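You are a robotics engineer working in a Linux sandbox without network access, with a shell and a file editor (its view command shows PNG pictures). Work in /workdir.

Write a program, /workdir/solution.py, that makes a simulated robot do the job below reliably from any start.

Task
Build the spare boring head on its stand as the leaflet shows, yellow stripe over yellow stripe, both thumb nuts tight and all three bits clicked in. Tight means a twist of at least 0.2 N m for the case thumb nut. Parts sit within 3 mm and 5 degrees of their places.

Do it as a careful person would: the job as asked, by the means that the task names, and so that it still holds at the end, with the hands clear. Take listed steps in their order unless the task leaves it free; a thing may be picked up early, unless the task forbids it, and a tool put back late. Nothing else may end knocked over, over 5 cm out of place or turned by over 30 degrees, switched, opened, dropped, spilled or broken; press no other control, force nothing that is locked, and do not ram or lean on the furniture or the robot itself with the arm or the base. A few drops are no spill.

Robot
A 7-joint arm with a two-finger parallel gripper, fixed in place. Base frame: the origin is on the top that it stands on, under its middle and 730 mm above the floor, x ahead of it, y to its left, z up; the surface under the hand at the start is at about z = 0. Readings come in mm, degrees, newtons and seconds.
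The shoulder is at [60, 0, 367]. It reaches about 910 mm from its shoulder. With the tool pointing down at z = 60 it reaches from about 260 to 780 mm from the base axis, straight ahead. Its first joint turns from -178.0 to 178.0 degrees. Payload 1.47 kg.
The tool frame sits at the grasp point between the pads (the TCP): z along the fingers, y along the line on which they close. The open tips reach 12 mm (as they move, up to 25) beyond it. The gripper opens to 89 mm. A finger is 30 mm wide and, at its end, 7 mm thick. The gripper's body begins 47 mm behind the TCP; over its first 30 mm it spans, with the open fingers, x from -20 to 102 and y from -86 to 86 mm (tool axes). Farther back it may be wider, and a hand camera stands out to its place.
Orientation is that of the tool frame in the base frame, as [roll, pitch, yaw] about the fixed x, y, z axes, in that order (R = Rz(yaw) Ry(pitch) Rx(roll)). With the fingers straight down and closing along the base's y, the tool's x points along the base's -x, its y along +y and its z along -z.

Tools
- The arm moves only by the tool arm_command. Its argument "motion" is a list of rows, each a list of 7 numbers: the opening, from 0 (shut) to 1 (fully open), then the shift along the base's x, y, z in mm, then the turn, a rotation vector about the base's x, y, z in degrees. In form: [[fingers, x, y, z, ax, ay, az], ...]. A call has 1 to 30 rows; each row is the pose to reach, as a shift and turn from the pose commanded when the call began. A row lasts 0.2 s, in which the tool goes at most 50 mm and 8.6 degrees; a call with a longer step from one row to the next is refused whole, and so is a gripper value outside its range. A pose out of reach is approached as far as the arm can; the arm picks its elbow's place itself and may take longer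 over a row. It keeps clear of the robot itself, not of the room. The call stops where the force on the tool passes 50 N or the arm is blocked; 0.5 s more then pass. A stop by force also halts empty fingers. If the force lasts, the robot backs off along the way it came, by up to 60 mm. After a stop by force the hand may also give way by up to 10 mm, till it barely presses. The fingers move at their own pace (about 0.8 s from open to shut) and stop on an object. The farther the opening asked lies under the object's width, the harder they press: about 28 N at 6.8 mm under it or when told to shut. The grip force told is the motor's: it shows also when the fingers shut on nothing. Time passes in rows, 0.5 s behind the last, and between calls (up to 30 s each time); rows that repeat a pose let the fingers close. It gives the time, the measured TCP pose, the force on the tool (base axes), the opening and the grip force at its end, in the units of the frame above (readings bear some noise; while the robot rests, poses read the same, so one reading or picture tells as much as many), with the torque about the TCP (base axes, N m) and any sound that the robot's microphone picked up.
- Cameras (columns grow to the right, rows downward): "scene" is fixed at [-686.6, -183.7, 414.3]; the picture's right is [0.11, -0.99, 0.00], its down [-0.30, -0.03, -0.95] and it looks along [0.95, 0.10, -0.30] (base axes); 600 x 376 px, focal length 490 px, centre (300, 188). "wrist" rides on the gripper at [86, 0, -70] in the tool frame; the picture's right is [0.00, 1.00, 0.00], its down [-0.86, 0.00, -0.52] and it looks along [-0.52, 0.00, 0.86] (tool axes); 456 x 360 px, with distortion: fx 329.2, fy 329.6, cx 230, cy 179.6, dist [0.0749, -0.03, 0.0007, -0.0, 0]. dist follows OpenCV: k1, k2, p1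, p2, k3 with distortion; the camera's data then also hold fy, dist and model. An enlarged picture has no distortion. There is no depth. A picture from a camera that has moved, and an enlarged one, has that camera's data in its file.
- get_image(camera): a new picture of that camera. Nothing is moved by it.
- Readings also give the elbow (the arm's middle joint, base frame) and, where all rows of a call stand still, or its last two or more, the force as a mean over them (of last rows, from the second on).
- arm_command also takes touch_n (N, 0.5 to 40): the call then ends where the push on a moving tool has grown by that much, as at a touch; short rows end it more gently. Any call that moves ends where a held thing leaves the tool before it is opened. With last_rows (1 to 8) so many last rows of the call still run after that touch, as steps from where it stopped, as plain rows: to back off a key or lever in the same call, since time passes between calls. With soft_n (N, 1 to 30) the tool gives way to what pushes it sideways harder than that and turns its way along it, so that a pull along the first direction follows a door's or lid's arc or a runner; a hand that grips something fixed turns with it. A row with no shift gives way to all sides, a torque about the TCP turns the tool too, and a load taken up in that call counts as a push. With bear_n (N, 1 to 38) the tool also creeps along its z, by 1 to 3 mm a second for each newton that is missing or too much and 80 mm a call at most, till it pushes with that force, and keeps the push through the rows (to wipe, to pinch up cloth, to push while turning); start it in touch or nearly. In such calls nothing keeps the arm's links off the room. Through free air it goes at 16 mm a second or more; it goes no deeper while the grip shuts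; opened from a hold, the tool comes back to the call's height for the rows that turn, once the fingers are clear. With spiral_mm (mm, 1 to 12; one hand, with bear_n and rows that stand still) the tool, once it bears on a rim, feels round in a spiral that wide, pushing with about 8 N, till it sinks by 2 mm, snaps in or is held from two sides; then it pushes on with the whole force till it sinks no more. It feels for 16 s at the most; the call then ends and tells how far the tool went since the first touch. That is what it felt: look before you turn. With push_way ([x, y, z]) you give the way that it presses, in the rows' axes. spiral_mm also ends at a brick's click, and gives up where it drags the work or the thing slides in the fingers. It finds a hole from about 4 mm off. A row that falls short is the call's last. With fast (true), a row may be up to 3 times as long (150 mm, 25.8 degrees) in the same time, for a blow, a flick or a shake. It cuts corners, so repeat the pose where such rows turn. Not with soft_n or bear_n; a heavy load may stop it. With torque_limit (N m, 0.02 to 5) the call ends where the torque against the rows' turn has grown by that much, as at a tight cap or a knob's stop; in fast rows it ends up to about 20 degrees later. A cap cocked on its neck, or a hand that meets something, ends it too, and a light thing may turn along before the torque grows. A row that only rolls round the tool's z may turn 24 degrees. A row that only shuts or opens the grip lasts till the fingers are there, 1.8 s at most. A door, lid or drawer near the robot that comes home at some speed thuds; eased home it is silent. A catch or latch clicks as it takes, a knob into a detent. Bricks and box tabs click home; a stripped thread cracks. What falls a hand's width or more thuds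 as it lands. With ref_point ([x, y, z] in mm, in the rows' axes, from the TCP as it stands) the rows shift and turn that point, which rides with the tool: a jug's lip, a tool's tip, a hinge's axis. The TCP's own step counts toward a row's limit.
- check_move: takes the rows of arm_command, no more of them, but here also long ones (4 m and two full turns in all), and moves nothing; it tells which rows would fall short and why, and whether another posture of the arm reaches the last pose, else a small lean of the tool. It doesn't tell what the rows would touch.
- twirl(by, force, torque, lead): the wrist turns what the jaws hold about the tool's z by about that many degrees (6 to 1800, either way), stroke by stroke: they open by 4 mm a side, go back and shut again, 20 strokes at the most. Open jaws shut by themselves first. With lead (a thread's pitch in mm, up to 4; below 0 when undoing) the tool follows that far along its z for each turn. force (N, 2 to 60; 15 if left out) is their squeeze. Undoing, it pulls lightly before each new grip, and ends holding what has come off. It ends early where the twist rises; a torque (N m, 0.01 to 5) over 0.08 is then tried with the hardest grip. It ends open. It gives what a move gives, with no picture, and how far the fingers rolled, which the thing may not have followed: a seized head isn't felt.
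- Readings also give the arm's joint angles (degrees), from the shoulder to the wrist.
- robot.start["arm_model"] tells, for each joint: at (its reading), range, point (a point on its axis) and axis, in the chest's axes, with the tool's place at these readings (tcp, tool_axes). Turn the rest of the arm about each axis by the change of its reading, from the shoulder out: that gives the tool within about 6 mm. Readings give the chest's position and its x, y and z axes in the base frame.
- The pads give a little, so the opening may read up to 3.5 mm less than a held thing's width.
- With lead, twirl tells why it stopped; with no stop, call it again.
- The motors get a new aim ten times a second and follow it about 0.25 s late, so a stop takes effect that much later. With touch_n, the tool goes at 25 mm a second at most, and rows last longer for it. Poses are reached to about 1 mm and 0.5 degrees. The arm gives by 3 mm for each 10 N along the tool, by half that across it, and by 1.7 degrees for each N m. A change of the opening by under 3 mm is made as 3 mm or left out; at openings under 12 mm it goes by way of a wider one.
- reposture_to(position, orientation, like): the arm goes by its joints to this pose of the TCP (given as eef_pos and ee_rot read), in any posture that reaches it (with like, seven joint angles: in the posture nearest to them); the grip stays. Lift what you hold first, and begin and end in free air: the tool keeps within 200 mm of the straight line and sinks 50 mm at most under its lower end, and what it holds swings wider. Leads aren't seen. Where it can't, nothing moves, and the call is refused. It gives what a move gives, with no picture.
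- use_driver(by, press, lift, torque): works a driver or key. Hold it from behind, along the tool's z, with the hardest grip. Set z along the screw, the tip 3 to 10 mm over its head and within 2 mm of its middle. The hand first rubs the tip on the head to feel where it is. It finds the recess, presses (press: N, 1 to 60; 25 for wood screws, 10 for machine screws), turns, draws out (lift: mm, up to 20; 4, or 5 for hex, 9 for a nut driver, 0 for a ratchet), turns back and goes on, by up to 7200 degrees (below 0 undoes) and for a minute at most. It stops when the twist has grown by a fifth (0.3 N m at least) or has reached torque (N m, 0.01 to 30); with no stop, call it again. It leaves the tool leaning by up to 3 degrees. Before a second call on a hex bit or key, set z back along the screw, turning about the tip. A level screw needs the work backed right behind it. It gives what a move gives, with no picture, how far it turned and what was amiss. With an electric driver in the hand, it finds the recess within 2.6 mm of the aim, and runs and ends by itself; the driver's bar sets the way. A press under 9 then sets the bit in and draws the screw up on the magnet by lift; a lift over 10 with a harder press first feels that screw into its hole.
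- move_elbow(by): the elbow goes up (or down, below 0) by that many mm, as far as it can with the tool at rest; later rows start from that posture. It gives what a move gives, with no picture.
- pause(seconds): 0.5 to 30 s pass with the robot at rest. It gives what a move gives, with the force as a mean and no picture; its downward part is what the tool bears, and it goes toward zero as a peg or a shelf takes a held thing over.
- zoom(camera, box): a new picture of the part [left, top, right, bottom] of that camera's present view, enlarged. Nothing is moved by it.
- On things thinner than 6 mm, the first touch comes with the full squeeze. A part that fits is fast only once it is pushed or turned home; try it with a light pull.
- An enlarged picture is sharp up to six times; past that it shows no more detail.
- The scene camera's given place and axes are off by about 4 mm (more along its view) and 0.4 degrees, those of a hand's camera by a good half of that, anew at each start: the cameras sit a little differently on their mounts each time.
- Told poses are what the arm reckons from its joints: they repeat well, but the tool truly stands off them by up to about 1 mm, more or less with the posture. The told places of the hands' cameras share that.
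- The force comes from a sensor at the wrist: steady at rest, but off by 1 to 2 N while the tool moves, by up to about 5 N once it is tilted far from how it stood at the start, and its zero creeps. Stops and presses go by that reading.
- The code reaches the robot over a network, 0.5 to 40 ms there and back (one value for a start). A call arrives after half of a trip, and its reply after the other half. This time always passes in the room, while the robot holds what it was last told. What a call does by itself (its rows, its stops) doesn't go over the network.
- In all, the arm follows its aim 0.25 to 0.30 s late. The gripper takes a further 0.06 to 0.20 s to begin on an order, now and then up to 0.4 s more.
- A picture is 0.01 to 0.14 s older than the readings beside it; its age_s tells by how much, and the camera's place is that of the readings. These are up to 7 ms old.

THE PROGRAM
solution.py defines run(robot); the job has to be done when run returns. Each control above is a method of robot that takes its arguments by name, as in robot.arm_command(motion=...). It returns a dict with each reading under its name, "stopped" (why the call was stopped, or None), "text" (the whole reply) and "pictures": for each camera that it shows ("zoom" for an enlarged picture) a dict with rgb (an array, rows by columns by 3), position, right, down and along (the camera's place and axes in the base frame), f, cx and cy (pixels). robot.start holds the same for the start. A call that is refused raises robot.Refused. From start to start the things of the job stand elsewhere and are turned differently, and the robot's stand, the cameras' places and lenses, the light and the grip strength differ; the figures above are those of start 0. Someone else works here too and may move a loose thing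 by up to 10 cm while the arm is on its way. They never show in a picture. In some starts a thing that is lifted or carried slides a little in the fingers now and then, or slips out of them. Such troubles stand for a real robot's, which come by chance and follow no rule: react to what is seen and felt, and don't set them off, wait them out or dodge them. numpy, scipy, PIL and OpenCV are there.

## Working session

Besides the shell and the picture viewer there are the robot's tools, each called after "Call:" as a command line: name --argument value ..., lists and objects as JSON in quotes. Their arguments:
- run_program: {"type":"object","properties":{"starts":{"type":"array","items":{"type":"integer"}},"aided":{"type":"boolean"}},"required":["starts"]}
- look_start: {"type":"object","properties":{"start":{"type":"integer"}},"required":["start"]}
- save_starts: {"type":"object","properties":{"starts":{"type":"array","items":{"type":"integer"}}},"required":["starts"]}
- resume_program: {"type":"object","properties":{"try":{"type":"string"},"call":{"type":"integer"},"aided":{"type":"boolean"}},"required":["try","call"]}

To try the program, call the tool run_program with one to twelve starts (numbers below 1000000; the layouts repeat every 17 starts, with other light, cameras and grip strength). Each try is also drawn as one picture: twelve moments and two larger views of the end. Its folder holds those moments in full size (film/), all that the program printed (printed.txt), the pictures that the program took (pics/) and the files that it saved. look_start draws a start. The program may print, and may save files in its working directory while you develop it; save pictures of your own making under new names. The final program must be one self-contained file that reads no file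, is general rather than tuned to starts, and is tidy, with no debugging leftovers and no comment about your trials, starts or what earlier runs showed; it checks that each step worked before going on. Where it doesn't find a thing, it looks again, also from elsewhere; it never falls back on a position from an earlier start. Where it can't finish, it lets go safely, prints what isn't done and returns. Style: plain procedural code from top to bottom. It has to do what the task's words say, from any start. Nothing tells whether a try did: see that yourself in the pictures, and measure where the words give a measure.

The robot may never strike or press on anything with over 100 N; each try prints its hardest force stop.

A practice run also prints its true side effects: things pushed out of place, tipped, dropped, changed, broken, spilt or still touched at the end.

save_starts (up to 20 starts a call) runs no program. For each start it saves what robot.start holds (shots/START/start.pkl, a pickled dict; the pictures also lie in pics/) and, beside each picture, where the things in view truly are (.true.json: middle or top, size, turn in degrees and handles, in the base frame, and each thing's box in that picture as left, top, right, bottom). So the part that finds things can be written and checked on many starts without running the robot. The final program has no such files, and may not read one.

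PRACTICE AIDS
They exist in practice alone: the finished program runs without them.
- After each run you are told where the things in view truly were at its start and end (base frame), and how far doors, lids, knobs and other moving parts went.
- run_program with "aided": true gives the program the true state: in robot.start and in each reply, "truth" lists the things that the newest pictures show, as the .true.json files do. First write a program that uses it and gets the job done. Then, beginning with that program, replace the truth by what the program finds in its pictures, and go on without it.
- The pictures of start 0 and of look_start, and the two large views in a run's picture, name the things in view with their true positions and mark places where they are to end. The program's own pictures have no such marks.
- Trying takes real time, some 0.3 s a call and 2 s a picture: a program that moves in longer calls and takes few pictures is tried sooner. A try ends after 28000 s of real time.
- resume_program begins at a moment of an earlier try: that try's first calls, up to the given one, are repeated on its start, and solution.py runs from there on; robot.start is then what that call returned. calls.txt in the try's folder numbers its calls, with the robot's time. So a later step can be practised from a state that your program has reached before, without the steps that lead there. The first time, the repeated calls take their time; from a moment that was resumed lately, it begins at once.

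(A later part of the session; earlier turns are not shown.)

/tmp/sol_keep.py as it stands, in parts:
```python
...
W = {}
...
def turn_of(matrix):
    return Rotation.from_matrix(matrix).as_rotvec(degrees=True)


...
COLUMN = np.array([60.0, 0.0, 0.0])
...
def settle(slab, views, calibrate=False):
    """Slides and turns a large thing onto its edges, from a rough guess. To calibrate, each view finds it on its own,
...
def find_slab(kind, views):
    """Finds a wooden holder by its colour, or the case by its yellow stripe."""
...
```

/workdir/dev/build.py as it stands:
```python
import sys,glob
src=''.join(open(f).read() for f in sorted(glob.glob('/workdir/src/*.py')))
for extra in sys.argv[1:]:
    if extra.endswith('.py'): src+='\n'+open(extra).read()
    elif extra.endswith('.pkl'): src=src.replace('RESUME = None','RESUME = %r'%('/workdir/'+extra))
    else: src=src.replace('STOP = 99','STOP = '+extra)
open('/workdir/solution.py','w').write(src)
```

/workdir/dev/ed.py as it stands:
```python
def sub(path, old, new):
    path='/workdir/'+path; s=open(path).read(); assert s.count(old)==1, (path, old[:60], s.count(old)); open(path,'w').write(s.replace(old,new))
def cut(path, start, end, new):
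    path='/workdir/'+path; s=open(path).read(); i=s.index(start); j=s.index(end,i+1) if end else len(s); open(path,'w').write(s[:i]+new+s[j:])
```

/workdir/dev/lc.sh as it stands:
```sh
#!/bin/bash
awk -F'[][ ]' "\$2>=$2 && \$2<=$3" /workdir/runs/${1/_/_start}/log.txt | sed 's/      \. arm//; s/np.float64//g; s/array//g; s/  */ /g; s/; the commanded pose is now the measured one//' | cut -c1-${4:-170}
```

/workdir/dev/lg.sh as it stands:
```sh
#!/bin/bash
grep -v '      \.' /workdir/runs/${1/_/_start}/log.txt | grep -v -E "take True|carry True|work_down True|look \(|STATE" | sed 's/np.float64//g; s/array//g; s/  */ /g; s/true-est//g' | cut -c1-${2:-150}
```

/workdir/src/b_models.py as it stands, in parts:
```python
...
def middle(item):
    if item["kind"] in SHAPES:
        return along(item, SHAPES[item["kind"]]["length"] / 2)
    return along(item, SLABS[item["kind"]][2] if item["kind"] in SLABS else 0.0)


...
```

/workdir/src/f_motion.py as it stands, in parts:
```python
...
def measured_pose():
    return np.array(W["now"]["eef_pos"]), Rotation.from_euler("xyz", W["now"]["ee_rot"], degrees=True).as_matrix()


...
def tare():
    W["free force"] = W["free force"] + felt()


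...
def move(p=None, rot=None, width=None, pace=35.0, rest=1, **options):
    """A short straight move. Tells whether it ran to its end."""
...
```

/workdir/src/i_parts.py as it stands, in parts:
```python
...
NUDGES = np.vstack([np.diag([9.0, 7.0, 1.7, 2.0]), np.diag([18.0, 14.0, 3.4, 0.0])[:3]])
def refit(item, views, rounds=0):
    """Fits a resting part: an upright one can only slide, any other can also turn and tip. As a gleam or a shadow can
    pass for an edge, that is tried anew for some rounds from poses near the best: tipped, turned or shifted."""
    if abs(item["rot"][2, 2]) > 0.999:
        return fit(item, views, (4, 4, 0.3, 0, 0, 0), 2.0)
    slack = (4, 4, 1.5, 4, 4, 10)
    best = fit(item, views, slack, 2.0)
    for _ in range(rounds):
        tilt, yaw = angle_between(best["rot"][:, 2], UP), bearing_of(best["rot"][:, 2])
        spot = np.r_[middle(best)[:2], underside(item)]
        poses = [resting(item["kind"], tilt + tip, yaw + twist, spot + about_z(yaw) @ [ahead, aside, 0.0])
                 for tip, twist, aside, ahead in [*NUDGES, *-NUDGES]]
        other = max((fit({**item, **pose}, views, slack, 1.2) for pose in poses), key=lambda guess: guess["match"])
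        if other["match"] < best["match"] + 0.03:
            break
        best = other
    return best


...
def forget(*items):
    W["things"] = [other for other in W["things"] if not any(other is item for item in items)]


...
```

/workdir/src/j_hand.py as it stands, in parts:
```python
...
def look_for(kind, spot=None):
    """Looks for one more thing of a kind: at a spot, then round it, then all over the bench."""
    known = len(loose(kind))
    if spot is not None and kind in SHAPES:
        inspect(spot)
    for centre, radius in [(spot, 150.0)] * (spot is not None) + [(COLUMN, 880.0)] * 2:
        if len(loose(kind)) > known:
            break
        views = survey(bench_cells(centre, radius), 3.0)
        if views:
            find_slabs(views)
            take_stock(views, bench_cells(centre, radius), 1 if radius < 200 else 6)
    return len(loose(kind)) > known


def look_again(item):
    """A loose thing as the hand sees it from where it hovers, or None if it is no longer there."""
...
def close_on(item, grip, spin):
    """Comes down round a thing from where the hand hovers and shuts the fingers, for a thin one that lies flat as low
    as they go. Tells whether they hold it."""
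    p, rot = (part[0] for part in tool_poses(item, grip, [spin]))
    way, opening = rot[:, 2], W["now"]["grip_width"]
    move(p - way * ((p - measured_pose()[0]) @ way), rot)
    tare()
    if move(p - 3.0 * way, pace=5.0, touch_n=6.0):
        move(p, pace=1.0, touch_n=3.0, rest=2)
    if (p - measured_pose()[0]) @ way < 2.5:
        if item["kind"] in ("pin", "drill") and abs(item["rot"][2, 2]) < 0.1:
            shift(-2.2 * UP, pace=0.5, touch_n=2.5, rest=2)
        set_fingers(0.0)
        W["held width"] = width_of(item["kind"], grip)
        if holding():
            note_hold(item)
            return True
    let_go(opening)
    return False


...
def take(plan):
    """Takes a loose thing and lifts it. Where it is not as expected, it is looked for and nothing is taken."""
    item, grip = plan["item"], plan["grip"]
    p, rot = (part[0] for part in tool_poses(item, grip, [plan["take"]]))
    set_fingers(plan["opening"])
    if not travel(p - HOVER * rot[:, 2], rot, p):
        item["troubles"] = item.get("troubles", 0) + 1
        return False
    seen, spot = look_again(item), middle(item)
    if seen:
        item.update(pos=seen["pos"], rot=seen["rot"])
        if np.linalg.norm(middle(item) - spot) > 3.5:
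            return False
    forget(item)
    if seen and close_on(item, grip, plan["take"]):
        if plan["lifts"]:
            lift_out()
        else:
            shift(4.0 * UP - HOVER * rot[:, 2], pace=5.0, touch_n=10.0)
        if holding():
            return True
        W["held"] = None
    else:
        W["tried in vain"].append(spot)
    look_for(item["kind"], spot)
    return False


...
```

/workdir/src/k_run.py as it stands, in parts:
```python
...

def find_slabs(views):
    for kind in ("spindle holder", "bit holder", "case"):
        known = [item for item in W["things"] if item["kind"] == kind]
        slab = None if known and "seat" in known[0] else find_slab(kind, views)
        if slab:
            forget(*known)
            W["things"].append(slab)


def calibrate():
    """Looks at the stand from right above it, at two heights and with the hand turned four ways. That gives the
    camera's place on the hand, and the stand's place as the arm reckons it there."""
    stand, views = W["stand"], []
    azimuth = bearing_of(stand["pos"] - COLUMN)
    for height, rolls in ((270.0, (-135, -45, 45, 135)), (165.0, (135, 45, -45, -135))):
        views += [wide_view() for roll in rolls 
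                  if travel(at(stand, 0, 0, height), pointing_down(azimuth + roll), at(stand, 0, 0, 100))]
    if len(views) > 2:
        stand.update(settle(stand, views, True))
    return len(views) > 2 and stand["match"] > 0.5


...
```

View /workdir/pics/m.png

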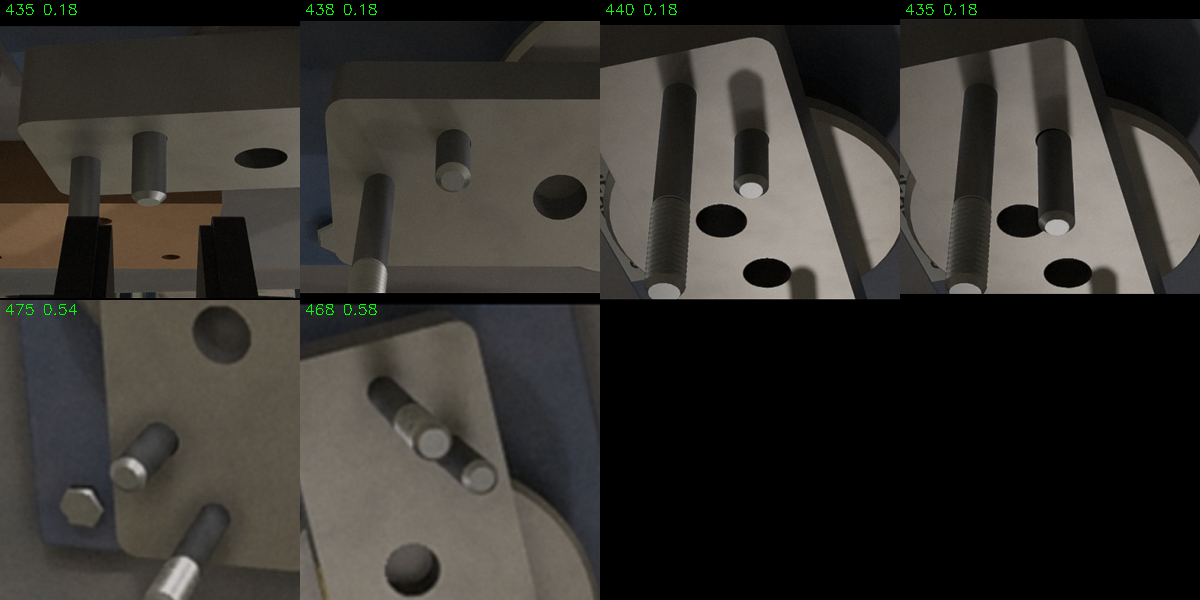

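```bash
cd /workdir; cat > /tmp/e4.py <<'E'
import sys; sys.path.insert(0,'dev')
from ed import *
cut('src/k_run.py','def find_slabs(','def calibrate(','''def find_slabs(views, centre=COLUMN, radius=880.0):
    """Finds the holders and the case. One that is known is looked for anew only if it lies within a radius of the
    views' centre, and is given up only for a find that matches better."""
    for kind in ("spindle holder", "bit holder", "case"):
        known = [item for item in W["things"] if item["kind"] == kind]
        if not any("seat" in item or np.linalg.norm(item["pos"] - centre) > radius for item in known):
            finds = [slab for slab in [settle(item, views) for item in known] + [find_slab(kind, views)] if slab]
            slab = max(finds, key=lambda slab: slab["match"], default=None)
            if slab and slab["match"] > 0.45:
                forget(*known)
                W["things"].append(slab)


''')
sub('src/j_hand.py','''            find_slabs(views)
''','''            find_slabs(views, centre, radius)
''')
sub('src/i_parts.py','''    pass for an edge, that is tried anew for some rounds from poses near the best: tipped, turned or shifted."""''','''    pass for an edge, that is tried anew for some rounds from poses near the best: turned, shifted or, given more
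    than one view, tipped."""''')
sub('src/i_parts.py','''for tip, twist, aside, ahead in [*NUDGES, *-NUDGES]]''','''for tip, twist, aside, ahead in [*NUDGES, *-NUDGES] if len(views) > 1 or not tip]''')
sub('src/j_hand.py','''    seen, spot = look_again(item), middle(item)
    if seen:
        item.update(pos=seen["pos"], rot=seen["rot"])
        if np.linalg.norm(middle(item) - spot) > 3.5:
            return False
''','''    seen, spot = look_again(item), middle(item)
    if seen:
        change = max(np.linalg.norm(middle(seen) - spot), 0.6 * np.linalg.norm(turn_of(seen["rot"] @ item["rot"].T)))
        item.update(pos=seen["pos"], rot=seen["rot"], looks=item.get("looks", 0) + 1)
        if change > 2.5 + item["looks"]:
            return False
''')
sub('src/j_hand.py','''    move(p - way * ((p - measured_pose()[0]) @ way), rot)
    tare()
    if move(p - 3.0 * way, pace=5.0, touch_n=6.0):
        move(p, pace=1.0, touch_n=3.0, rest=2)
''','''    if move(p - way * ((p - measured_pose()[0]) @ way), rot, pace=5.0, touch_n=8.0):
        tare()
        if move(p - 3.0 * way, pace=5.0, touch_n=6.0):
            move(p, pace=1.0, touch_n=3.0, rest=2)
''')
E
python3 /tmp/e4.py; cat src/d_vision.py
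```

```text
# ---------------------------------------------------------------- pictures

LENS_PLACE = np.array([85.6, 0.0, -70.6])
LENS_AXES = np.array([[0.0, 1.0, 0.0], [-0.856, 0.0, -0.517], [-0.517, 0.0, 0.856]])


def fingertip(width):
    """How far the fingertips reach beyond the TCP at an opening."""
    return np.sqrt(55.0 ** 2 - (width / 2 - 9.0) ** 2) - 30.0


def camera_of(view):
    """Place and axes (right, down, along) of a view's camera, with the mount's error taken out."""
    error = W["mount error"]
    if view.get("error") is not error:
        view["error"], view["camera"] = error, (view["place"] + error[:3] @ view["axes"], turn(error[3:]) @ view["axes"])
    return view["camera"]


def project(view, points):
    place, axes = camera_of(view)
    local = (points - place) @ axes.T
    return local[..., :2] / np.maximum(local[..., 2:], 1.0) * view["f"] + view["centre"]


def on_level(view, pixels, height):
    """The points at a height that these pixels show."""
    place, axes = camera_of(view)
    rays = np.concatenate([(pixels - view["centre"]) / view["f"], np.ones_like(pixels[..., :1])], -1) @ axes
    return place + rays * ((height - place[2]) / np.minimum(rays[..., 2], -0.02))[..., None]


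def sample(image, pixels, smooth=True):
    if not pixels.size:
        return np.zeros(pixels.shape[:-1] + image.shape[2:], image.dtype)
    grid = np.asarray(pixels, np.float32).reshape(-1, pixels.shape[-2], 2)
    values = cv2.remap(image, grid, None, cv2.INTER_LINEAR if smooth else cv2.INTER_NEAREST)
    return values.reshape(pixels.shape[:-1] + image.shape[2:])


def shows(view, points):
    """Which points lie in a view's picture and not behind a finger."""
    return sample(view["open"], project(view, np.atleast_2d(points)), False) > 0


def make_view(rgb, picture, f, centre, width):
    axes = Rotation.from_matrix([picture["right"], picture["down"], picture["along"]]).as_matrix()
    view = dict(rgb=rgb, place=np.array(picture["position"], float), axes=axes, f=f, centre=np.array(centre) - 0.5)
    free = np.zeros(rgb.shape[:2], np.uint8)
    free[2:-2, 2:-2] = 1
    tip, half = fingertip(width), width / 2
    for side in (-1, 1):
        corners = [(x, side * y, z) for x in (-16, 16)
                   for y, z in ((half + 1.2, tip + 1), (half + 9, tip + 1), (half + 1.2, tip - 66), (half + 40, tip - 66))]
        local = (np.array(corners) - LENS_PLACE - W["mount error"][:3] @ LENS_AXES) @ LENS_AXES.T
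        pixels = local[:, :2] / local[:, 2:] * f + view["centre"]
        cv2.fillConvexPoly(free, cv2.convexHull(pixels.round().astype(np.int32)), 0)
    view["open"] = free
    return view


def join_tiles(pictures, width):
    """One sharp view out of enlarged pictures of the same moment."""
    f, centre, size = 658.0, np.array([448.0, 350.0]), (890, 704)
    grid = np.stack(np.meshgrid(np.arange(size[0]), np.arange(size[1])), -1) + 0.5 - centre
    total, weight = np.zeros((size[1], size[0], 3), np.float32), np.zeros((size[1], size[0]), np.float32)
    for tile in pictures:
        pixels = (grid * tile["f"] / f + [tile["cx"] - 0.5, tile["cy"] - 0.5]).astype(np.float32)
        margin = np.minimum(pixels, np.array(tile["rgb"].shape[1::-1]) - 1 - pixels).min(-1).clip(0, 30)
        total += margin[..., None] * cv2.remap(tile["rgb"], pixels, None, cv2.INTER_CUBIC)
        weight += margin
    view = make_view((total / np.maximum(weight, 1e-6)[..., None]).round().astype(np.uint8), pictures[0], f, centre, width)
    view["open"] &= cv2.erode((weight > 0).astype(np.uint8), np.ones((5, 5)))
    return view


def wide_view():
    boxes = [[x, y, x + 238, y + 188] for x in (0, 218) for y in (0, 172)]
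    tiles = [W["robot"].zoom(camera="wrist", box=part)["pictures"]["zoom"] for part in boxes]
    return join_tiles(tiles, W["now"]["grip_width"])


def close_view(point, radius):
    """An enlarged view of all that lies within radius of a point."""
    p, rot = measured_pose()
    local = LENS_AXES @ (rot.T @ (point - p) - LENS_PLACE)
    centre = local[:2] / max(local[2], 1.0) * 335.0 + [230.0, 180.0]
    half = np.clip(335.0 * radius / max(local[2], 1.0), 30.0, 170.0) * np.array([456.0 / 360.0, 1.0])
    centre = np.clip(centre, half, [456.0, 360.0] - half)
    tile = W["robot"].zoom(camera="wrist", box=np.r_[centre - half, centre + half].round().tolist())["pictures"]["zoom"]
    return make_view(tile["rgb"], tile, tile["f"], [tile["cx"], tile["cy"]], W["now"]["grip_width"])


def coarser(view, point):
    """The view with pixels about 0.6 mm wide at a point, unless they are wider already."""
    scale = pixel_size(view, point) / 0.6
    if scale > 0.6:
        return view
    if "coarse" not in view:
        rgb, free = (cv2.resize(view[key], None, fx=scale, fy=scale, interpolation=cv2.INTER_AREA) for key in ("rgb", "open"))
        view["coarse"] = dict(rgb=rgb, open=free, place=view["place"], axes=view["axes"], f=view["f"] * scale,
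                              centre=(view["centre"] + 0.5) * scale - 0.5)
    return view["coarse"]


def tints(rgb):
    """Brightness, redness and yellowness on a log scale, the last two against the bench's colour."""
    r, g, b = np.moveaxis(np.log(np.asarray(rgb, np.float32) + 6.0), -1, 0)
    return (r + g + b) / 3, r - g - W["bench tint"][0], g - b - W["bench tint"][1]


# ---------------------------------------------------------------- fitting models to edges

def softened(view):
    if "soft" not in view:
        view["soft"] = cv2.GaussianBlur(view["rgb"].astype(np.float32), (0, 0), 0.8)
    return view["soft"]


def find_edges(view, points, tangents, reach):
    """Looks across each model edge for the picture's edge: how far off it is (px), how strong, and the normals."""
    pixels = project(view, points)
    way = unit(project(view, points + 0.1 * tangents) - pixels)
    normals = way[:, ::-1] * [-1, 1]
    steps = np.arange(-np.ceil(2 * reach) - 3, np.ceil(2 * reach) + 4) * 0.5
    across = pixels[:, None] + steps[:, None] * normals[:, None]
    profile = sum(sample(softened(view), across + shift * way[:, None]) for shift in (-1.0, 0.0, 1.0)) / 3
    slope = np.linalg.norm(profile[:, 2:] - profile[:, :-2], axis=-1) / (np.linalg.norm(profile[:, 1:-1], axis=-1) + 60)
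    peaks = (slope[:, 1:-1] >= slope[:, :-2]) & (slope[:, 1:-1] > slope[:, 2:])
    merit = peaks * slope[:, 1:-1] / (slope[:, 1:-1] + 0.03) * np.exp(-0.7 * (steps[2:-2] / reach) ** 2)
    rows, best = np.arange(len(points)), merit.argmax(axis=1) + 1
    before, peak, after = (slope[rows, best + k] for k in (-1, 0, 1))
    offset = steps[best + 1] + 0.25 * (after - before) / np.maximum(2 * peak - before - after, 1e-9)
    strength = np.where(merit.max(axis=1) > 0, peak ** 2 / (peak ** 2 + 0.015 ** 2), 0.0)
    return np.clip(offset, -2 * reach, 2 * reach), strength, normals


def visible_edges(item, view, spacing, coarse=False):
    eye = camera_of(view)[0]
    points, tangents = edges_of(item, eye, spacing, coarse)
    keep = shows(view, points) & ~hidden_by(item.get("behind", []), points, eye)
    return points[keep], tangents[keep]


def pixel_size(view, point):
    return np.linalg.norm(point - view["place"]) / view["f"]


def fit(item, views, slack, reach, basis=np.eye(3), mount_slack=None):
    """Moves a thing onto its edges in the views. slack: how far it may be off, as three shifts and three
    turns about the basis axes; reach: how far to look at first, in mm. With mount_slack the camera's
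    mount is fitted too."""
    item = dict(item)
    slack = np.r_[slack, np.zeros(6) if mount_slack is None else mount_slack]
    gone = np.r_[np.zeros(6), W["mount error"]]
    free = slack > 0
    for share in (1.0, 1.0, 0.6, 0.35, 0.2, 0.1, 0.05):
        centre = middle(item)
        rows, misses, weights, scales = [], [], [], []
        for view in views:
            size = pixel_size(view, centre)
            points, tangents = visible_edges(item, view, max(0.7, 2 * size))
            if len(points) < 6:
                continue
            span = max(1.5, 0.3 / size, share * reach / size)
            offset, strength, normals = find_edges(view, points, tangents, span)
            place, axes = camera_of(view)
            local = (points - place) @ axes.T
            pull = np.c_[normals, -(normals * local[:, :2]).sum(1) / local[:, 2]] * view["f"] / local[:, 2:]
            world = pull @ axes
            rows.append(np.hstack([world @ basis, np.radians(np.cross(points - centre, world)) @ basis,
                                   -pull, np.radians(np.cross(local, pull))]))
            misses.append(offset)
            weights.append(strength / (1.0 + (0.15 / size) ** 2))
            scales.append(np.full(len(points), span / 2.5))
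        if not rows:
            break
        rows, misses, weights, scales = (np.concatenate(part) for part in (rows, misses, weights, scales))
        step = np.zeros(12)
        for _ in range(5):
            weight = 0.25 * weights / (1 + ((misses - rows @ step) / scales) ** 2) ** 1.5
            a, stiffness = rows[:, free], 1 / slack[free] ** 2
            step[free] = np.linalg.solve(a.T @ (a * weight[:, None]) + np.diag(stiffness),
                                         a.T @ (weight * misses) - stiffness * gone[free])
        spin = turn(basis @ step[3:6])
        item["pos"], item["rot"] = centre + basis @ step[:3] + spin @ (item["pos"] - centre), spin @ item["rot"]
        gone += step
        W["mount error"] = gone[6:].copy()
    item["match"] = match(item, views)
    return item


def edge_hits(item, view):
    """The points of a thing's edges in a view, their normals in the picture, and how well it shows each."""
    size = pixel_size(view, middle(item))
    points, tangents = visible_edges(item, view, max(0.7, 2 * size))
    if not len(points):
        return points, np.zeros((0, 2)), np.zeros(0)
    span = max(1.3, 0.45 / size)
    offset, strength, normals = find_edges(view, points, tangents, span)
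    return points, normals, strength * np.exp(-(offset / span) ** 2)


def match(item, views):
    """The share of a thing's edges that the views show where they should be."""
    hits = [hit for view in views for hit in edge_hits(item, view)[2].tolist()]
    return sum(hits) / max(len(hits), 25)


def edge_maps(view):
    """How clearly each pixel shows an edge that runs in each of eight directions, in percent above the clutter."""
    if "edges" not in view:
        soft = softened(view)
        level = 8 * (np.linalg.norm(soft, axis=-1, keepdims=True) + 60)
        gx, gy = cv2.Sobel(soft, -1, 1, 0) / level, cv2.Sobel(soft, -1, 0, 1) / level
        xx, xy, yy = (gx * gx).sum(-1), (gx * gy).sum(-1), (gy * gy).sum(-1)
        maps = []
        for c, s, _ in (heading(22.5 * k).tolist() for k in range(8)):
            energy = np.maximum(3 * (xx * s * s - 2 * xy * c * s + yy * c * c) - 2 * (xx + yy), 0)
            clear = energy / (energy + 0.014 ** 2)
            maps.append((100 * (clear - 0.6 * cv2.blur(clear, (17, 17))) * view["open"]).astype(np.int8))
        view["edges"] = np.array(maps)
    return view["edges"]


@functools.lru_cache(maxsize=None)
def level_grid(radius, step):
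    line = np.arange(-(radius // step), radius // step + 1) * step
    return np.stack(np.meshgrid(line, line, [0.0]), -1).reshape(-1, 3)


@functools.lru_cache(maxsize=None)
def sketch(kind, slant):
    return edges_of(thing(kind, [0, 0, 0], np.eye(3)), turn([0.0, slant, 0.0]) @ [0.0, 0.0, 450.0], 1.5, True)


def search(item, views, radius):
    """Slides a thing over its top, up to radius each way, to where the views show most of its edges."""
    shifts = level_grid(radius, 1.5)
    centre, total, count = middle(item), np.zeros(len(shifts)), 0
    for view in (coarser(view, centre) for view in views):
        eye = camera_of(view)[0]
        if item["kind"] in SHAPES:
            local = unit((eye - item["pos"]) @ item["rot"])
            rot = item["rot"] @ about_z(bearing_of(local))
            points, tangents = sketch(item["kind"], 3 * round(np.degrees(np.arccos(local[2])) / 3))
            points, tangents = item["pos"] + points @ rot.T, tangents @ rot.T
        else:
            points, tangents = edges_of(item, eye, 1.5)
        pixels = project(view, points)
        keep = (sample(view["open"], pixels, False) > 0) & ~hidden_by(item.get("behind", []), points, eye)
        ways = np.round(bearing_of(project(view, points + tangents) - pixels) / 22.5).astype(int) % 8
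        maps, stride = edge_maps(view), [1, view["open"].shape[1]]
        moves = (project(view, centre + shifts) - project(view, centre)).round().astype(int) @ stride
        index = (ways * maps[0].size + pixels.round().astype(int) @ stride)[keep]
        total += maps.take(index[:, None] + moves, mode="clip").sum(axis=0)
        count += 0.8 * keep.sum() + 0.2 * len(keep)
    return dict(item, pos=item["pos"] + shifts[total.argmax()], match=total.max() / max(count, 1) / 100)
```

```bash
cd /workdir; python3 dev/build.py dev/w.py; python3 -m pyflakes solution.py 2>/dev/null | head; timeout 500 python3 dev/t13.py 0 2 2>&1 | tail -5
```

```text
2 55 s bush0>B0:35c11 bear0>B0:-10c9 bear0>B0:-15c10 nut0>B0:10c7 nut0>B0:30c10 dril0>S:-15c11 dril0>S:-15c12 cup 73>S:-10c18
```

Call:
run_program --starts '[216,206,215,220]' --aided true

```text
start 216: the program ran to its end; ended at 461 s after 274 calls; force stops 0; side effects: none; picture: runs/047_start216/film.png
truly, at the start (base frame, mm): bronze bush middle [285.0, 733.0, 9.0], turned -112.0 degrees; side spindle middle [377.0, 487.0, 30.0], turned -59.0 degrees; needle bearing middle [172.0, 199.0, 6.0], turned -24.0 degrees; drive spindle middle [373.0, 695.0, 34.0], turned 84.0 degrees; needle bearing middle [193.0, 140.0, 6.0], turned 67.0 degrees; bronze bush middle [163.0, 722.0, 9.0], turned 175.0 degrees; side spindle middle [105.0, 710.0, 30.0], turned 87.0 degrees; needle bearing middle [373.0, 229.0, 6.0], turned 131.0 degrees; gear case middle [60.0, 265.0, 20.0], turned -93.0 degrees; case thumb nut middle [409.0, 434.0, 9.0], turned -148.0 degrees; case thumb nut middle [210.0, 540.0, 9.0], turned -172.0 degrees; dowel drill middle [292.0, 241.0, 34.0], turned 176.0 degrees;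 hinge cup bit middle [402.0, 285.0, 12.0], turned -78.0 degrees; dowel drill middle [288.0, 187.0, 34.0], turned 176.0 degrees; leaflet middle [565.0, 338.0, 133.0], turned -85.0 degrees; bit holder middle [288.0, 187.0, 11.0], turned -94.0 degrees
truly, at the end (base frame, mm): bronze bush middle [285.0, 733.0, 9.0], turned -112.0 degrees; side spindle middle [377.0, 487.0, 30.0], turned -59.0 degrees; needle bearing middle [172.0, 199.0, 6.0], turned -24.0 degrees; bronze bush middle [297.0, 545.0, 9.0], turned -46.0 degrees; drive spindle middle [373.0, 695.0, 34.0], turned 84.0 degrees; needle bearing middle [193.0, 140.0, 6.0], turned 67.0 degrees; bronze bush middle [163.0, 722.0, 9.0], turned 175.0 degrees; side spindle middle [105.0, 710.0, 30.0], turned 87.0 degrees; needle bearing middle [373.0, 229.0, 6.0], turned 131.0 degrees; dowel pin middle [270.0, 450.0, 58.0], turned 53.0 degrees; dowel pin middle [300.0, 504.0, 4.0], turned -90.0 degrees; gear case middle [60.0, 265.0, 20.0], turned -93.0 degrees; case thumb nut middle [409.0, 434.0, 9.0], turned -148.0 degrees; dowel drill middle [292.0, 241.0, 34.0], turned 176.0 degrees; hinge cup bit middle [402.0, 285.0, 12.0], turned -78.0 degrees; dowel drill middle [288.0, 187.0, 34.0], turned 176.0 degrees
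Not done: pin, bush, bush, bush, drive spindle, side spindle, side spindle, bearing, bearing, bearing, case, nut, nut, drill, drill, cup bit

start 206: the program ran to its end; ended at 2420 s after 1565 calls; force stops 0; side effects: none; picture: runs/047_start206/film.png
truly, at the start (base frame, mm): bronze bush middle [837.0, 181.0, 9.0], turned 68.0 degrees; side spindle middle [471.0, 75.0, 30.0], turned -169.0 degrees; needle bearing middle [365.0, 46.0, 6.0], turned -42.0 degrees; bronze bush middle [602.0, 285.0, 9.0], turned 49.0 degrees; drive spindle middle [685.0, 72.0, 34.0], turned -57.0 degrees; needle bearing middle [200.0, 54.0, 6.0], turned -40.0 degrees; bronze bush middle [512.0, 128.0, 9.0], turned 84.0 degrees; side spindle middle [612.0, 323.0, 30.0], turned 179.0 degrees; needle bearing middle [263.0, 28.0, 6.0], turned 100.0 degrees; gear case middle [190.0, 306.0, 20.0], turned 150.0 degrees; case thumb nut middle [745.0, 303.0, 9.0], turned -126.0 degrees; case thumb nut middle [832.0, 224.0, 9.0], turned -84.0 degrees; hinge cup bit middle [27.0, 237.0, 12.0], turned -160.0 degrees; bit holder middle [171.0, 125.0, 11.0], turned 178.0 degrees
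truly, at the end (base frame, mm): drive spindle middle [400.0, 139.0, 75.0], turned -42.0 degrees; gear case middle [400.0, 142.0, 76.0], turned -180.0 degrees; case thumb nut middle [468.0, 142.0, 105.0], turned -116.0 degrees; case thumb nut middle [332.0, 142.0, 105.0], turned -74.0 degrees; hinge cup bit middle [27.0, 237.0, 12.0], turned -160.0 degrees; bit holder middle [170.0, 125.0, 11.0], turned 178.0 degrees
Not done: cup bit

start 215: the program ran to its end; ended at 1397 s after 1040 calls; force stops 1, the hardest at 50 N; side effects: none; picture: runs/047_start215/film.png
truly, at the start (base frame, mm): bronze bush middle [615.0, -36.0, 9.0], turned -2.0 degrees; side spindle middle [689.0, -342.0, 30.0], turned 128.0 degrees; needle bearing middle [270.0, -335.0, 6.0], turned -155.0 degrees; drive spindle middle [432.0, -407.0, 34.0], turned -155.0 degrees; needle bearing middle [383.0, -388.0, 6.0], turned 7.0 degrees; side spindle middle [493.0, -377.0, 30.0], turned 88.0 degrees; needle bearing middle [275.0, -395.0, 6.0], turned -58.0 degrees; gear case middle [259.0, -84.0, 20.0], turned -156.0 degrees; case thumb nut middle [511.0, -175.0, 9.0], turned 19.0 degrees; case thumb nut middle [576.0, -350.0, 9.0], turned 120.0 degrees; dowel drill middle [202.0, -323.0, 34.0], turned 100.0 degrees; hinge cup bit middle [74.0, -204.0, 12.0], turned -105.0 degrees; dowel drill middle [148.0, -333.0, 34.0], turned 100.0 degrees
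truly, at the end (base frame, mm): side spindle middle [424.0, -255.0, 80.0], turned 177.0 degrees; drive spindle middle [400.0, -261.0, 75.0], turned -150.0 degrees; side spindle middle [376.0, -255.0, 80.0], turned 111.0 degrees; gear case middle [400.0, -258.0, 76.0], turned 180.0 degrees; case thumb nut middle [332.0, -258.0, 105.0], turned -92.0 degrees; case thumb nut middle [468.0, -258.0, 105.0], turned 135.0 degrees; dowel drill middle [376.0, -255.0, 120.0], turned 130.0 degrees; hinge cup bit middle [400.0, -261.0, 120.0], turned -22.0 degrees; dowel drill middle [424.0, -255.0, 120.0], turned 108.0 degrees; spindle holder middle [682.0, -144.0, 14.0], turned -170.0 degrees; leaflet middle [370.0, -558.0, 133.0], turned -174.0 degrees; bit holder middle [148.0, -333.0, 11.0], turned -170.0 degrees
The boring head is built.

start 220: the program ran to its end; ended at 2979 s after 2245 calls; force stops 19, the hardest at 89 N; side effects: none; picture: runs/047_start220/film.png
truly, at the start (base frame, mm): bronze bush middle [146.0, 553.0, 9.0], turned 151.0 degrees; side spindle middle [370.0, 410.0, 30.0], turned -97.0 degrees; needle bearing middle [368.0, 329.0, 6.0], turned 114.0 degrees; bronze bush middle [348.0, 609.0, 9.0], turned -16.0 degrees; drive spindle middle [311.0, 473.0, 34.0], turned 30.0 degrees; needle bearing middle [363.0, 56.0, 6.0], turned 43.0 degrees; bronze bush middle [224.0, 718.0, 9.0], turned 130.0 degrees; side spindle middle [90.0, 583.0, 30.0], turned -20.0 degrees; needle bearing middle [369.0, 169.0, 6.0], turned 87.0 degrees; dowel pin middle [327.0, 356.0, 14.0], turned -23.0 degrees; gear case middle [194.0, -59.0, 20.0], turned 99.0 degrees; case thumb nut middle [316.0, 714.0, 9.0], turned -71.0 degrees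; case thumb nut middle [303.0, 619.0, 9.0], turned -63.0 degrees; dowel drill middle [300.0, 145.0, 34.0], turned 178.0 degrees; hinge cup bit middle [290.0, -47.0, 12.0], turned 47.0 degrees; dowel drill middle [298.0, 91.0, 34.0], turned 178.0 degrees
truly, at the end (base frame, mm): side spindle middle [255.0, 276.0, 80.0], turned -75.0 degrees; needle bearing middle [255.0, 276.0, 81.0], turned 120.0 degrees; drive spindle middle [261.0, 300.0, 75.0], turned 29.0 degrees; needle bearing middle [261.0, 300.0, 81.0], turned 107.0 degrees; side spindle middle [255.0, 324.0, 80.0], turned -5.0 degrees; needle bearing middle [255.0, 324.0, 81.0], turned 139.0 degrees; dowel pin middle [246.0, 250.0, 58.0], turned -19.0 degrees; gear case middle [194.0, -57.0, 20.0], turned 95.0 degrees; case thumb nut middle [316.0, 714.0, 9.0], turned -71.0 degrees; case thumb nut middle [303.0, 619.0, 9.0], turned -63.0 degrees; dowel drill middle [300.0, 145.0, 34.0], turned 178.0 degrees; hinge cup bit middle [290.0, -47.0, 12.0], turned 47.0 degrees; dowel drill middle [298.0, 91.0, 34.0], turned 178.0 degrees; bit holder middle [298.0, 91.0, 11.0], turned -92.0 degrees; leaflet middle [523.0, 239.0, 133.0], turned -83.0 degrees
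Not done: case, nut, nut, drill, drill, cup bit
```

```bash
cd /workdir; dev/lg.sh 047_216 170 | sed -n '/BENCH/,$p'; echo; dev/lg.sh 047_206 170 | tail -42
```

```text
[183 177s] BENCH [ 0.2 0.2 -0. -0.1 0.1 0. ] stand [258.3 399.4 0. ] 90.13 0.77 None 16 [('dri', (0.58)), ('dri', (0.57)), ('cup', (0.58)), ('pin', (0.55))]
[183 177s] plan ('nut', ([210.2, 539.7, 8.8]), 0, ([ 0., 12., 0., 6.]), False, (3.0))
[196 225s] hold True 0.76 1 fit-nom [-0. -0.1 -0.1] 0.2 NOM  [ 0.9 0.1 -0. ] tilt 0 vs 0.2 NOW  [ 0.9 0.1 -0. ] tilt 0 vs 0.2
[202 234s] plan ('pin', ([211.9, 509.5, 8.8]), 63, ([-45., 14., -12., 2.]), False, (25.2))
[214 270s] travel FAILED [527.2 -0. 59.1]
[214 270s] carry False
[214 270s] put_aside [534.6 -1.3 12. ]
[219 277s] inspect True
[219 277s] look_for True
[219 277s] plan ('pin', ([494.1, -23.4, 3.7]), 92, ([95., 14., 0., 2.]), False, (14.4))
[231 320s] hold True 0.74 1 fit-nom [ 0. -0.1 -0.1] 0.8 NOM  [-0. 0.3 -0.3] tilt 89 vs 90.0 NOW  [-0. 0.3 -0.3] tilt 89 vs 90.0
[237 328s] plan ('pin', ([535., 0., 4.]), 90, ([-35. , 14. , -7. , -5.5]), True, (20.3))
[251 365s] hold True 0.77 1 fit-nom [-0.1 0. 0.8] 0.2 NOM  [-0.7 -0.1 0.2] tilt 1 vs 0.3 NOW  [-0.7 -0.1 0.2] tilt 1 vs 0.3
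[262 377s] height 0.1 0.67 SEAT  [-0.2 0.6 0. ] tilt 0 vs 0.0
[262 377s] FILLED pin
[262 377s] plan ('pin', ([229.8, 510.4, 3.8]), 90, 'SHOVE', ([110., 0., 0.]), ([194.5, 519.4, 26. ]), ([ 0., -0., -1.]))
[273 429s] inspect True
[273 429s] look_for True
[273 429s] plan None
[273 429s] FAILED pin
[274 461s] END

[1386 2057s] take False
[1386 2057s] plan ('cup bit', ([ 27.4, 236.9, 11.6]), 75, ([-10. , 49.5, -5. , 5.8]), True, (19.2))
[1401 2091s] inspect True
[1401 2091s] look_for True
[1401 2091s] take False
[1401 2091s] plan ('cup bit', ([ 27. , 237. , 12.1]), 75, ([-15. , 49.5, -9. , 7.2]), True, (21.9))
[1415 2125s] inspect True
[1415 2125s] look_for True
[1415 2125s] take False
[1415 2125s] plan ('cup bit', ([ 27. , 236.8, 11.5]), 75, ([-15. , 49.5, -9. , 7.2]), True, (21.2))
[1430 2160s] inspect True
[1430 2160s] look_for True
[1430 2160s] take False
[1430 2160s] plan ('cup bit', ([ 26.8, 237.1, 12.6]), 75, ([-10. , 49.5, -2. , 5.8]), True, (18.5))
[1446 2194s] inspect True
[1446 2194s] look_for True
[1446 2194s] take False
[1446 2194s] plan ('cup bit', ([ 26.9, 236.8, 12.1]), 75, ([-10. , 49.5, -5. , 5.8]), True, (18.8))
[1461 2227s] inspect True
[1461 2227s] look_for True
[1461 2227s] take False
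[1461 2227s] plan ('cup bit', ([ 27. , 236.9, 11.8]), 75, ([-10. , 49.5, -5. , 5.8]), True, (19.2))
[1475 2262s] inspect True
[1475 2262s] look_for True
[1475 2262s] take False
[1475 2262s] plan ('cup bit', ([ 28.4, 237. , 12. ]), 74, ([-10. , 49.5, -2. , 5.8]), True, (17.8))
[1478 2280s] take False
[1478 2280s] plan ('cup bit', ([ 25.5, 235.9, 10.3]), 75, ([-10. , 49.5, -5. , 5.8]), True, (19.3))
[1493 2302s] inspect True
[1493 2302s] look_for True
[1493 2302s] take False
[1493 2302s] plan ('cup bit', ([ 27. , 237.1, 12.3]), 76, ([-15. , 49.5, -6. , 5.8]), True, (20.5))
[1507 2335s] inspect True
[1507 2335s] look_for True
[1507 2335s] take False
[1507 2335s] plan ('cup bit', ([ 27.1, 236.7, 11.5]), 75, ([-15. , 49.5, -9. , 7.2]), True, (21.3))
[1522 2369s] inspect True
[1564 2406s] inspect True
[1564 2406s] look_for True
[1564 2406s] take False
[1564 2406s] FAILED cup bit
[1565 2420s] END
```

```bash
cd /workdir; dev/lc.sh 047_206 1386 1396 210; echo ...;  dev/lc.sh 047_206 1401 1410 210; echo; dev/lg.sh 047_220 150 | sed -n '/BENCH/,$p' | grep -v -E "hold True|inspect True|look_for True" | head -90
```

```text
[1386 2057s] inspect True
[1386 2057s] look_for True
[1386 2057s] take False
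[1386 2057s] plan ('cup bit', ([ 27.4, 236.9, 11.6]), 75, ([-10. , 49.5, -5. , 5.8]), True, (19.2))
[1387 2057s] [42.6, 299.7, 123.5] F [ 0. -0.2 0.4] Mz -0.02 w 42.1
[1388 2069s] . rep [115.9, 279.9, 58.8] F [-0.1 0. 0.1] Mz -0.1 w 42.1 q [ 56 46 1 117 27 80 -162] dq 4
[1389 2073s] look (0.63, ([-1.7, -0.9, -1.6]), 'true-est [1.3 1. 1.9] tilt 75 vs 75.1')
[1390 2073s] {'touch_n': 8.0} [115.7, 280.9, 58.6] F [-0.3 0.1 0. ] Mz -0.08 w 42.1
[1391 2075s] {'touch_n': 6.0} [76.5, 261.2, 37.7] F [0.3 0. 0.2] Mz -0.09 w 42.1 out of reach, approached as far as the arm can: row 11 (row 11: the arm would meet the robot's body; short by 6.0 mm and 0.0 degr
[1392 2077s] {'touch_n': 3.0} [76.7, 261.3, 37.7] F [ 0.4 -0.1 0.2] Mz -0.11 w 42.1
[1393 2079s] [76.7, 261.3, 37.7] F [0.2 0. 0.2] Mz -0.09 w 42.1
[1394 2080s] [112.5, 279.6, 56.8] F [ 0.2 -0.1 -0.2] Mz -0.1 w 42.1
[1395 2082s] [112.7, 279.6, 56.8] F [ 0.3 -0.1 -0.1] Mz -0.11 w 88.6
[1396 2083s] . rep [112.6, 279.5, 170.1] F [ 0.2 0. -0.1] Mz -0.08 w 88.6 q [ 53 28 4 123 26 90 -156] dq 2
...
[1401 2091s] inspect True
[1401 2091s] look_for True
[1401 2091s] take False
[1401 2091s] plan ('cup bit', ([ 27. , 237. , 12.1]), 75, ([-15. , 49.5, -9. , 7.2]), True, (21.9))
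[1402 2091s] [44.5, 299.2, 125.5] F [-0.1 -0.7 0.4] Mz -0.01 w 42.5
[1403 2104s] . rep [113.7, 267.8, 67.6] F [0.1 0. 0.1] Mz -0.08 w 42.5 q [ 58 39 -3 126 33 75 171] dq 0
[1404 2107s] look (0.65, ([-1.6, -0.4, -1.9]), 'true-est [1.6 0.5 1.8] tilt 75 vs 75.1')
[1405 2107s] {'touch_n': 8.0} [113.6, 268.8, 67.6] F [0. 0.1 0. ] Mz -0.05 w 42.5
[1406 2109s] {'touch_n': 6.0} [65.1, 250.6, 38.1] F [ 0.3 0.2 -0.1] Mz -0.04 w 42.5 out of reach, approached as far as the arm can: row 13 (row 13: the arm would meet the robot's body; short by 6.0 mm and 0.0 d
[1407 2112s] {'touch_n': 3.0} [65.3, 250.7, 38.2] F [0.3 0.2 0. ] Mz -0.04 w 42.5
[1408 2114s] [65.3, 250.7, 38.2] F [ 0.2 0.2 -0.1] Mz -0.03 w 42.5
[1409 2114s] [101.7, 264.4, 59.8] F [ 0.2 0. -0.1] Mz -0.07 w 42.5
[1410 2116s] [101.7, 264.4, 59.7] F [ 0.3 0. -0.1] Mz -0.08 w 88.9

[199 199s] BENCH [-1.5 -0.7 3.8 0. -0. -0.1] stand [258.2 299.8 0. ] 89.8 0.73 None 16 [('dri', (0.59)), ('dri', (0.57))]
[199 199s] plan ('pin', ([328.2, 355.5, 14.2]), 0, ([ 0., 23., 4., 6.]), True, (4.6))
[220 232s] wobbled to 49.0
[231 250s] wobbled to 46.2
[242 268s] wobbled to 43.2
[254 281s] height None 0.33 SEAT  [-0.4 1.3 4. ] tilt 5 vs 0.0
[259 286s] plan ('pin', ([269.7, 350.7, 63. ]), 5, ([ 0., 23., 11., 6.]), True, (6.1))
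[262 293s] take False
[262 293s] plan ('pin', ([296.9, 330.8, 23.8]), 0, ([-15. , 14. , -10. , -6.2]), True, (16.5))
[408 504s] height None 0.41 SEAT  [-1.4 0.3 4. ] tilt 5 vs 0.0
[413 509s] plan ('pin', ([269.5, 350.5, 62.3]), 5, ([ 0., 23., 11., 6.]), True, (6.2))
[416 543s] take False
[416 543s] plan ('pin', ([259.1, 364.4, 62.3]), 2, ([ 0., 23., 8., 6.]), True, (8.7))
[464 633s] take False
[464 633s] plan ('pin', ([327.2, 355. , 9.4]), 62, ([-60. , 14. , 13. , -2.5]), True, (20.4))
[669 918s] work_down False
[670 920s] travel FAILED [-25.9 422.9 86.2]
[676 935s] put_aside [ 519.4 -123. 12. ]
[681 940s] plan ('pin', ([ 518. , -123.9, 3.6]), 90, ([-90. , 14. , 0. , 2.8]), False, (13.7))
[702 1003s] plan ('pin', ([ 60., 370., 4.]), 90, ([50., 14., 5., -4.]), False, (19.4))
[716 1053s] REFUSED reposture_to it found no way there; nothing moved
[726 1068s] plan ('pin', ([ 518.8, -122.9, 14. ]), 0, ([ 0., 23., 4., 6.]), True, (5.0))
[782 1207s] height -1.1 0.47 SEAT  [0.6 1.3 3. ] tilt 6 vs 0.0
[782 1207s] FILLED pin
[782 1207s] plan ('pin', ([259.9, 365.7, 61.6]), 1, ([ 0., 23., -4., 6.]), True, (12.5))
[791 1251s] travel FAILED [244.1 253.3 128. ]
[792 1252s] travel FAILED [243.2 252.6 128. ]
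[793 1254s] travel FAILED [245. 253.7 128. ]
[793 1254s] carry False
[794 1255s] travel FAILED [-20.9 434.5 139.2]
[795 1256s] travel FAILED [ 521.7 -119.4 139.2]
[796 1257s] travel FAILED [ 55.8 371.9 139.2]
[797 1258s] travel FAILED [420.3 -92.2 139.2]
[797 1258s] travel FAILED [-17.5 428.9 139.2]
[798 1259s] travel FAILED [ 515.3 -120. 139.2]
[799 1260s] travel FAILED [ 58.1 365.8 139.2]
[800 1261s] travel FAILED [413.8 -92.8 139.2]
[801 1262s] travel FAILED [-15.3 437.8 139.2]
[802 1263s] travel FAILED [ 522.4 -125.9 139.2]
[803 1264s] travel FAILED [ 61.9 374.2 139.2]
[804 1265s] travel FAILED [420.9 -98.7 139.2]
[805 1266s] travel FAILED [-12. 432.2 139.2]
[806 1267s] travel FAILED [ 515.9 -126.5 139.2]
[807 1268s] travel FAILED [ 64.2 368.1 139.2]
[808 1269s] travel FAILED [414.5 -99.3 139.2]
[812 1274s] put_aside [266.5 356.1 12. ]
[863 1323s] plan ('pin', ([343.1, 329.7, 3.8]), 90, ([-90. , 14. , 6. , 2.8]), False, (17.2))
[883 1365s] plan ('pin', ([ 518.8, -122.9, 4. ]), 90, ([-35. , 14. , -7. , -5.5]), True, (18.6))
[1063 1574s] work_down False
[1064 1575s] travel FAILED [-12.8 412.8 77. ]
[1070 1591s] put_aside [ 518.9 -122.8 12. ]
[1079 1604s] plan ('pin', ([ 518.1, -122.5, 3.2]), 89, 'SHOVE', ([-34.6, -20. , 0. ]), ([ 543.7, -107.7, 25.2]), ([ 0., -0., -1.]))
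[1089 1650s] plan ('pin', ([ 503.2, -147.1, 3.4]), 91, ([-90. , 14. , 0. , 2.8]), False, (13.4))
[1107 1683s] plan ('pin', ([ 518.8, -122.9, 4. ]), 90, ([-35. , 14. , -7. , -5.5]), True, (18.6))
[1129 1715s] height 8.5 0.95 SEAT  [-0. 0.2 8. ] tilt 0 vs 0.0
[1146 1737s] press None
[1152 1742s] height -0.6 0.77 SEAT  [-0. 0.2 -0. ] tilt 2 vs 0.0
[1152 1742s] FILLED pin
[1152 1742s] plan ('bush', ([348.2, 608.5, 8.9]), 0, ([ 0. , 15.5, 0. , 4.5]), True, (4.4))
[1177 1775s] height -0.0 0.74 SEAT  [-0.2 0.2 -0. ] tilt 0 vs 0.0
[1177 1775s] FILLED bush
[1177 1775s] plan ('bush', ([224.6, 717.5, 9.1]), 0, ([10. , 13.3, 0. , 7.2]), False, (8.3))
[1198 1810s] plan ('bush', ([146.1, 553. , 9.1]), 0, ([ 0. , 15.5, -4. , 4.5]), True, (6.3))
[1225 1849s] height -0.5 0.83 SEAT  [-0.3 0.2 -0. ] tilt 0 vs 0.0
[1225 1849s] FILLED bush
[1225 1849s] plan ('bush', ([ 518.8, -122.9, 9. ]), 0, ([ 0. , 15.5, 11. , 4.5]), True, (8.0))
[1254 1902s] wobbled to 47.4
[1260 1908s] height 2.4 0.89 SEAT  [-0.1 0.2 3. ] tilt 2 vs 0.0
[1277 1932s] press None
[1278 1932s] height -0.3 0.93 SEAT  [-0.1 0.2 -0. ] tilt 0 vs 0.0
[1278 1932s] FILLED bush
[1278 1932s] plan ('drive spindle', ([311. , 473.1, 34. ]), 0, ([ 0., 57., 0., 10.]), True, (3.0))
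[1297 1959s] height -1.4 0.82 SEAT  [-0.2 0.2 -1. ] tilt 0 vs 0.0
[1297 1959s] FILLED drive spindle
[1297 1959s] plan ('side spindle', ([ 90.3, 582.9, 29.5]), 0, ([ 0., 48., 0., 10.]), True, (3.9))
[1319 1988s] height -1.0 0.8 SEAT  [-0.3 0.2 -0.5] tilt 0 vs 0.0
[1319 1988s] FILLED side spindle
[1319 1988s] plan ('side spindle', ([370. , 409.7, 29.2]), 0, ([ 0., 48., 0., 10.]), True, (3.9))
[1341 2016s] height -1.5 0.85 SEAT  [-0.1 0.2 -0.5] tilt 0 vs 0.0
[1341 2016s] FILLED side spindle
[1341 2016s] plan ('bearing', ([363., 56., 6.]), 0, ([0. , 8. , 0. , 4.5]), True, (5.5))
[1368 2057s] wobbled to 98.0
[1375 2064s] height 22.9 0.78 SEAT  [-0.2 0.2 23. ] tilt 1 vs 0.0
[1401 2096s] press None
[1402 2096s] height -0.9 0.83 SEAT  [-0.2 0.2 -1. ] tilt 0 vs 0.0
[1402 2096s] FILLED bearing
[1402 2096s] plan ('bearing', ([369. , 168.3, 6. ]), 0, ([0. , 8. , 0. , 4.5]), True, (5.1))
[1434 2142s] wobbled to 94.7
[1440 2148s] height 18.1 0.84 SEAT  [-0.3 0.2 19. ] tilt 0 vs 0.0
[1467 2184s] press None
```

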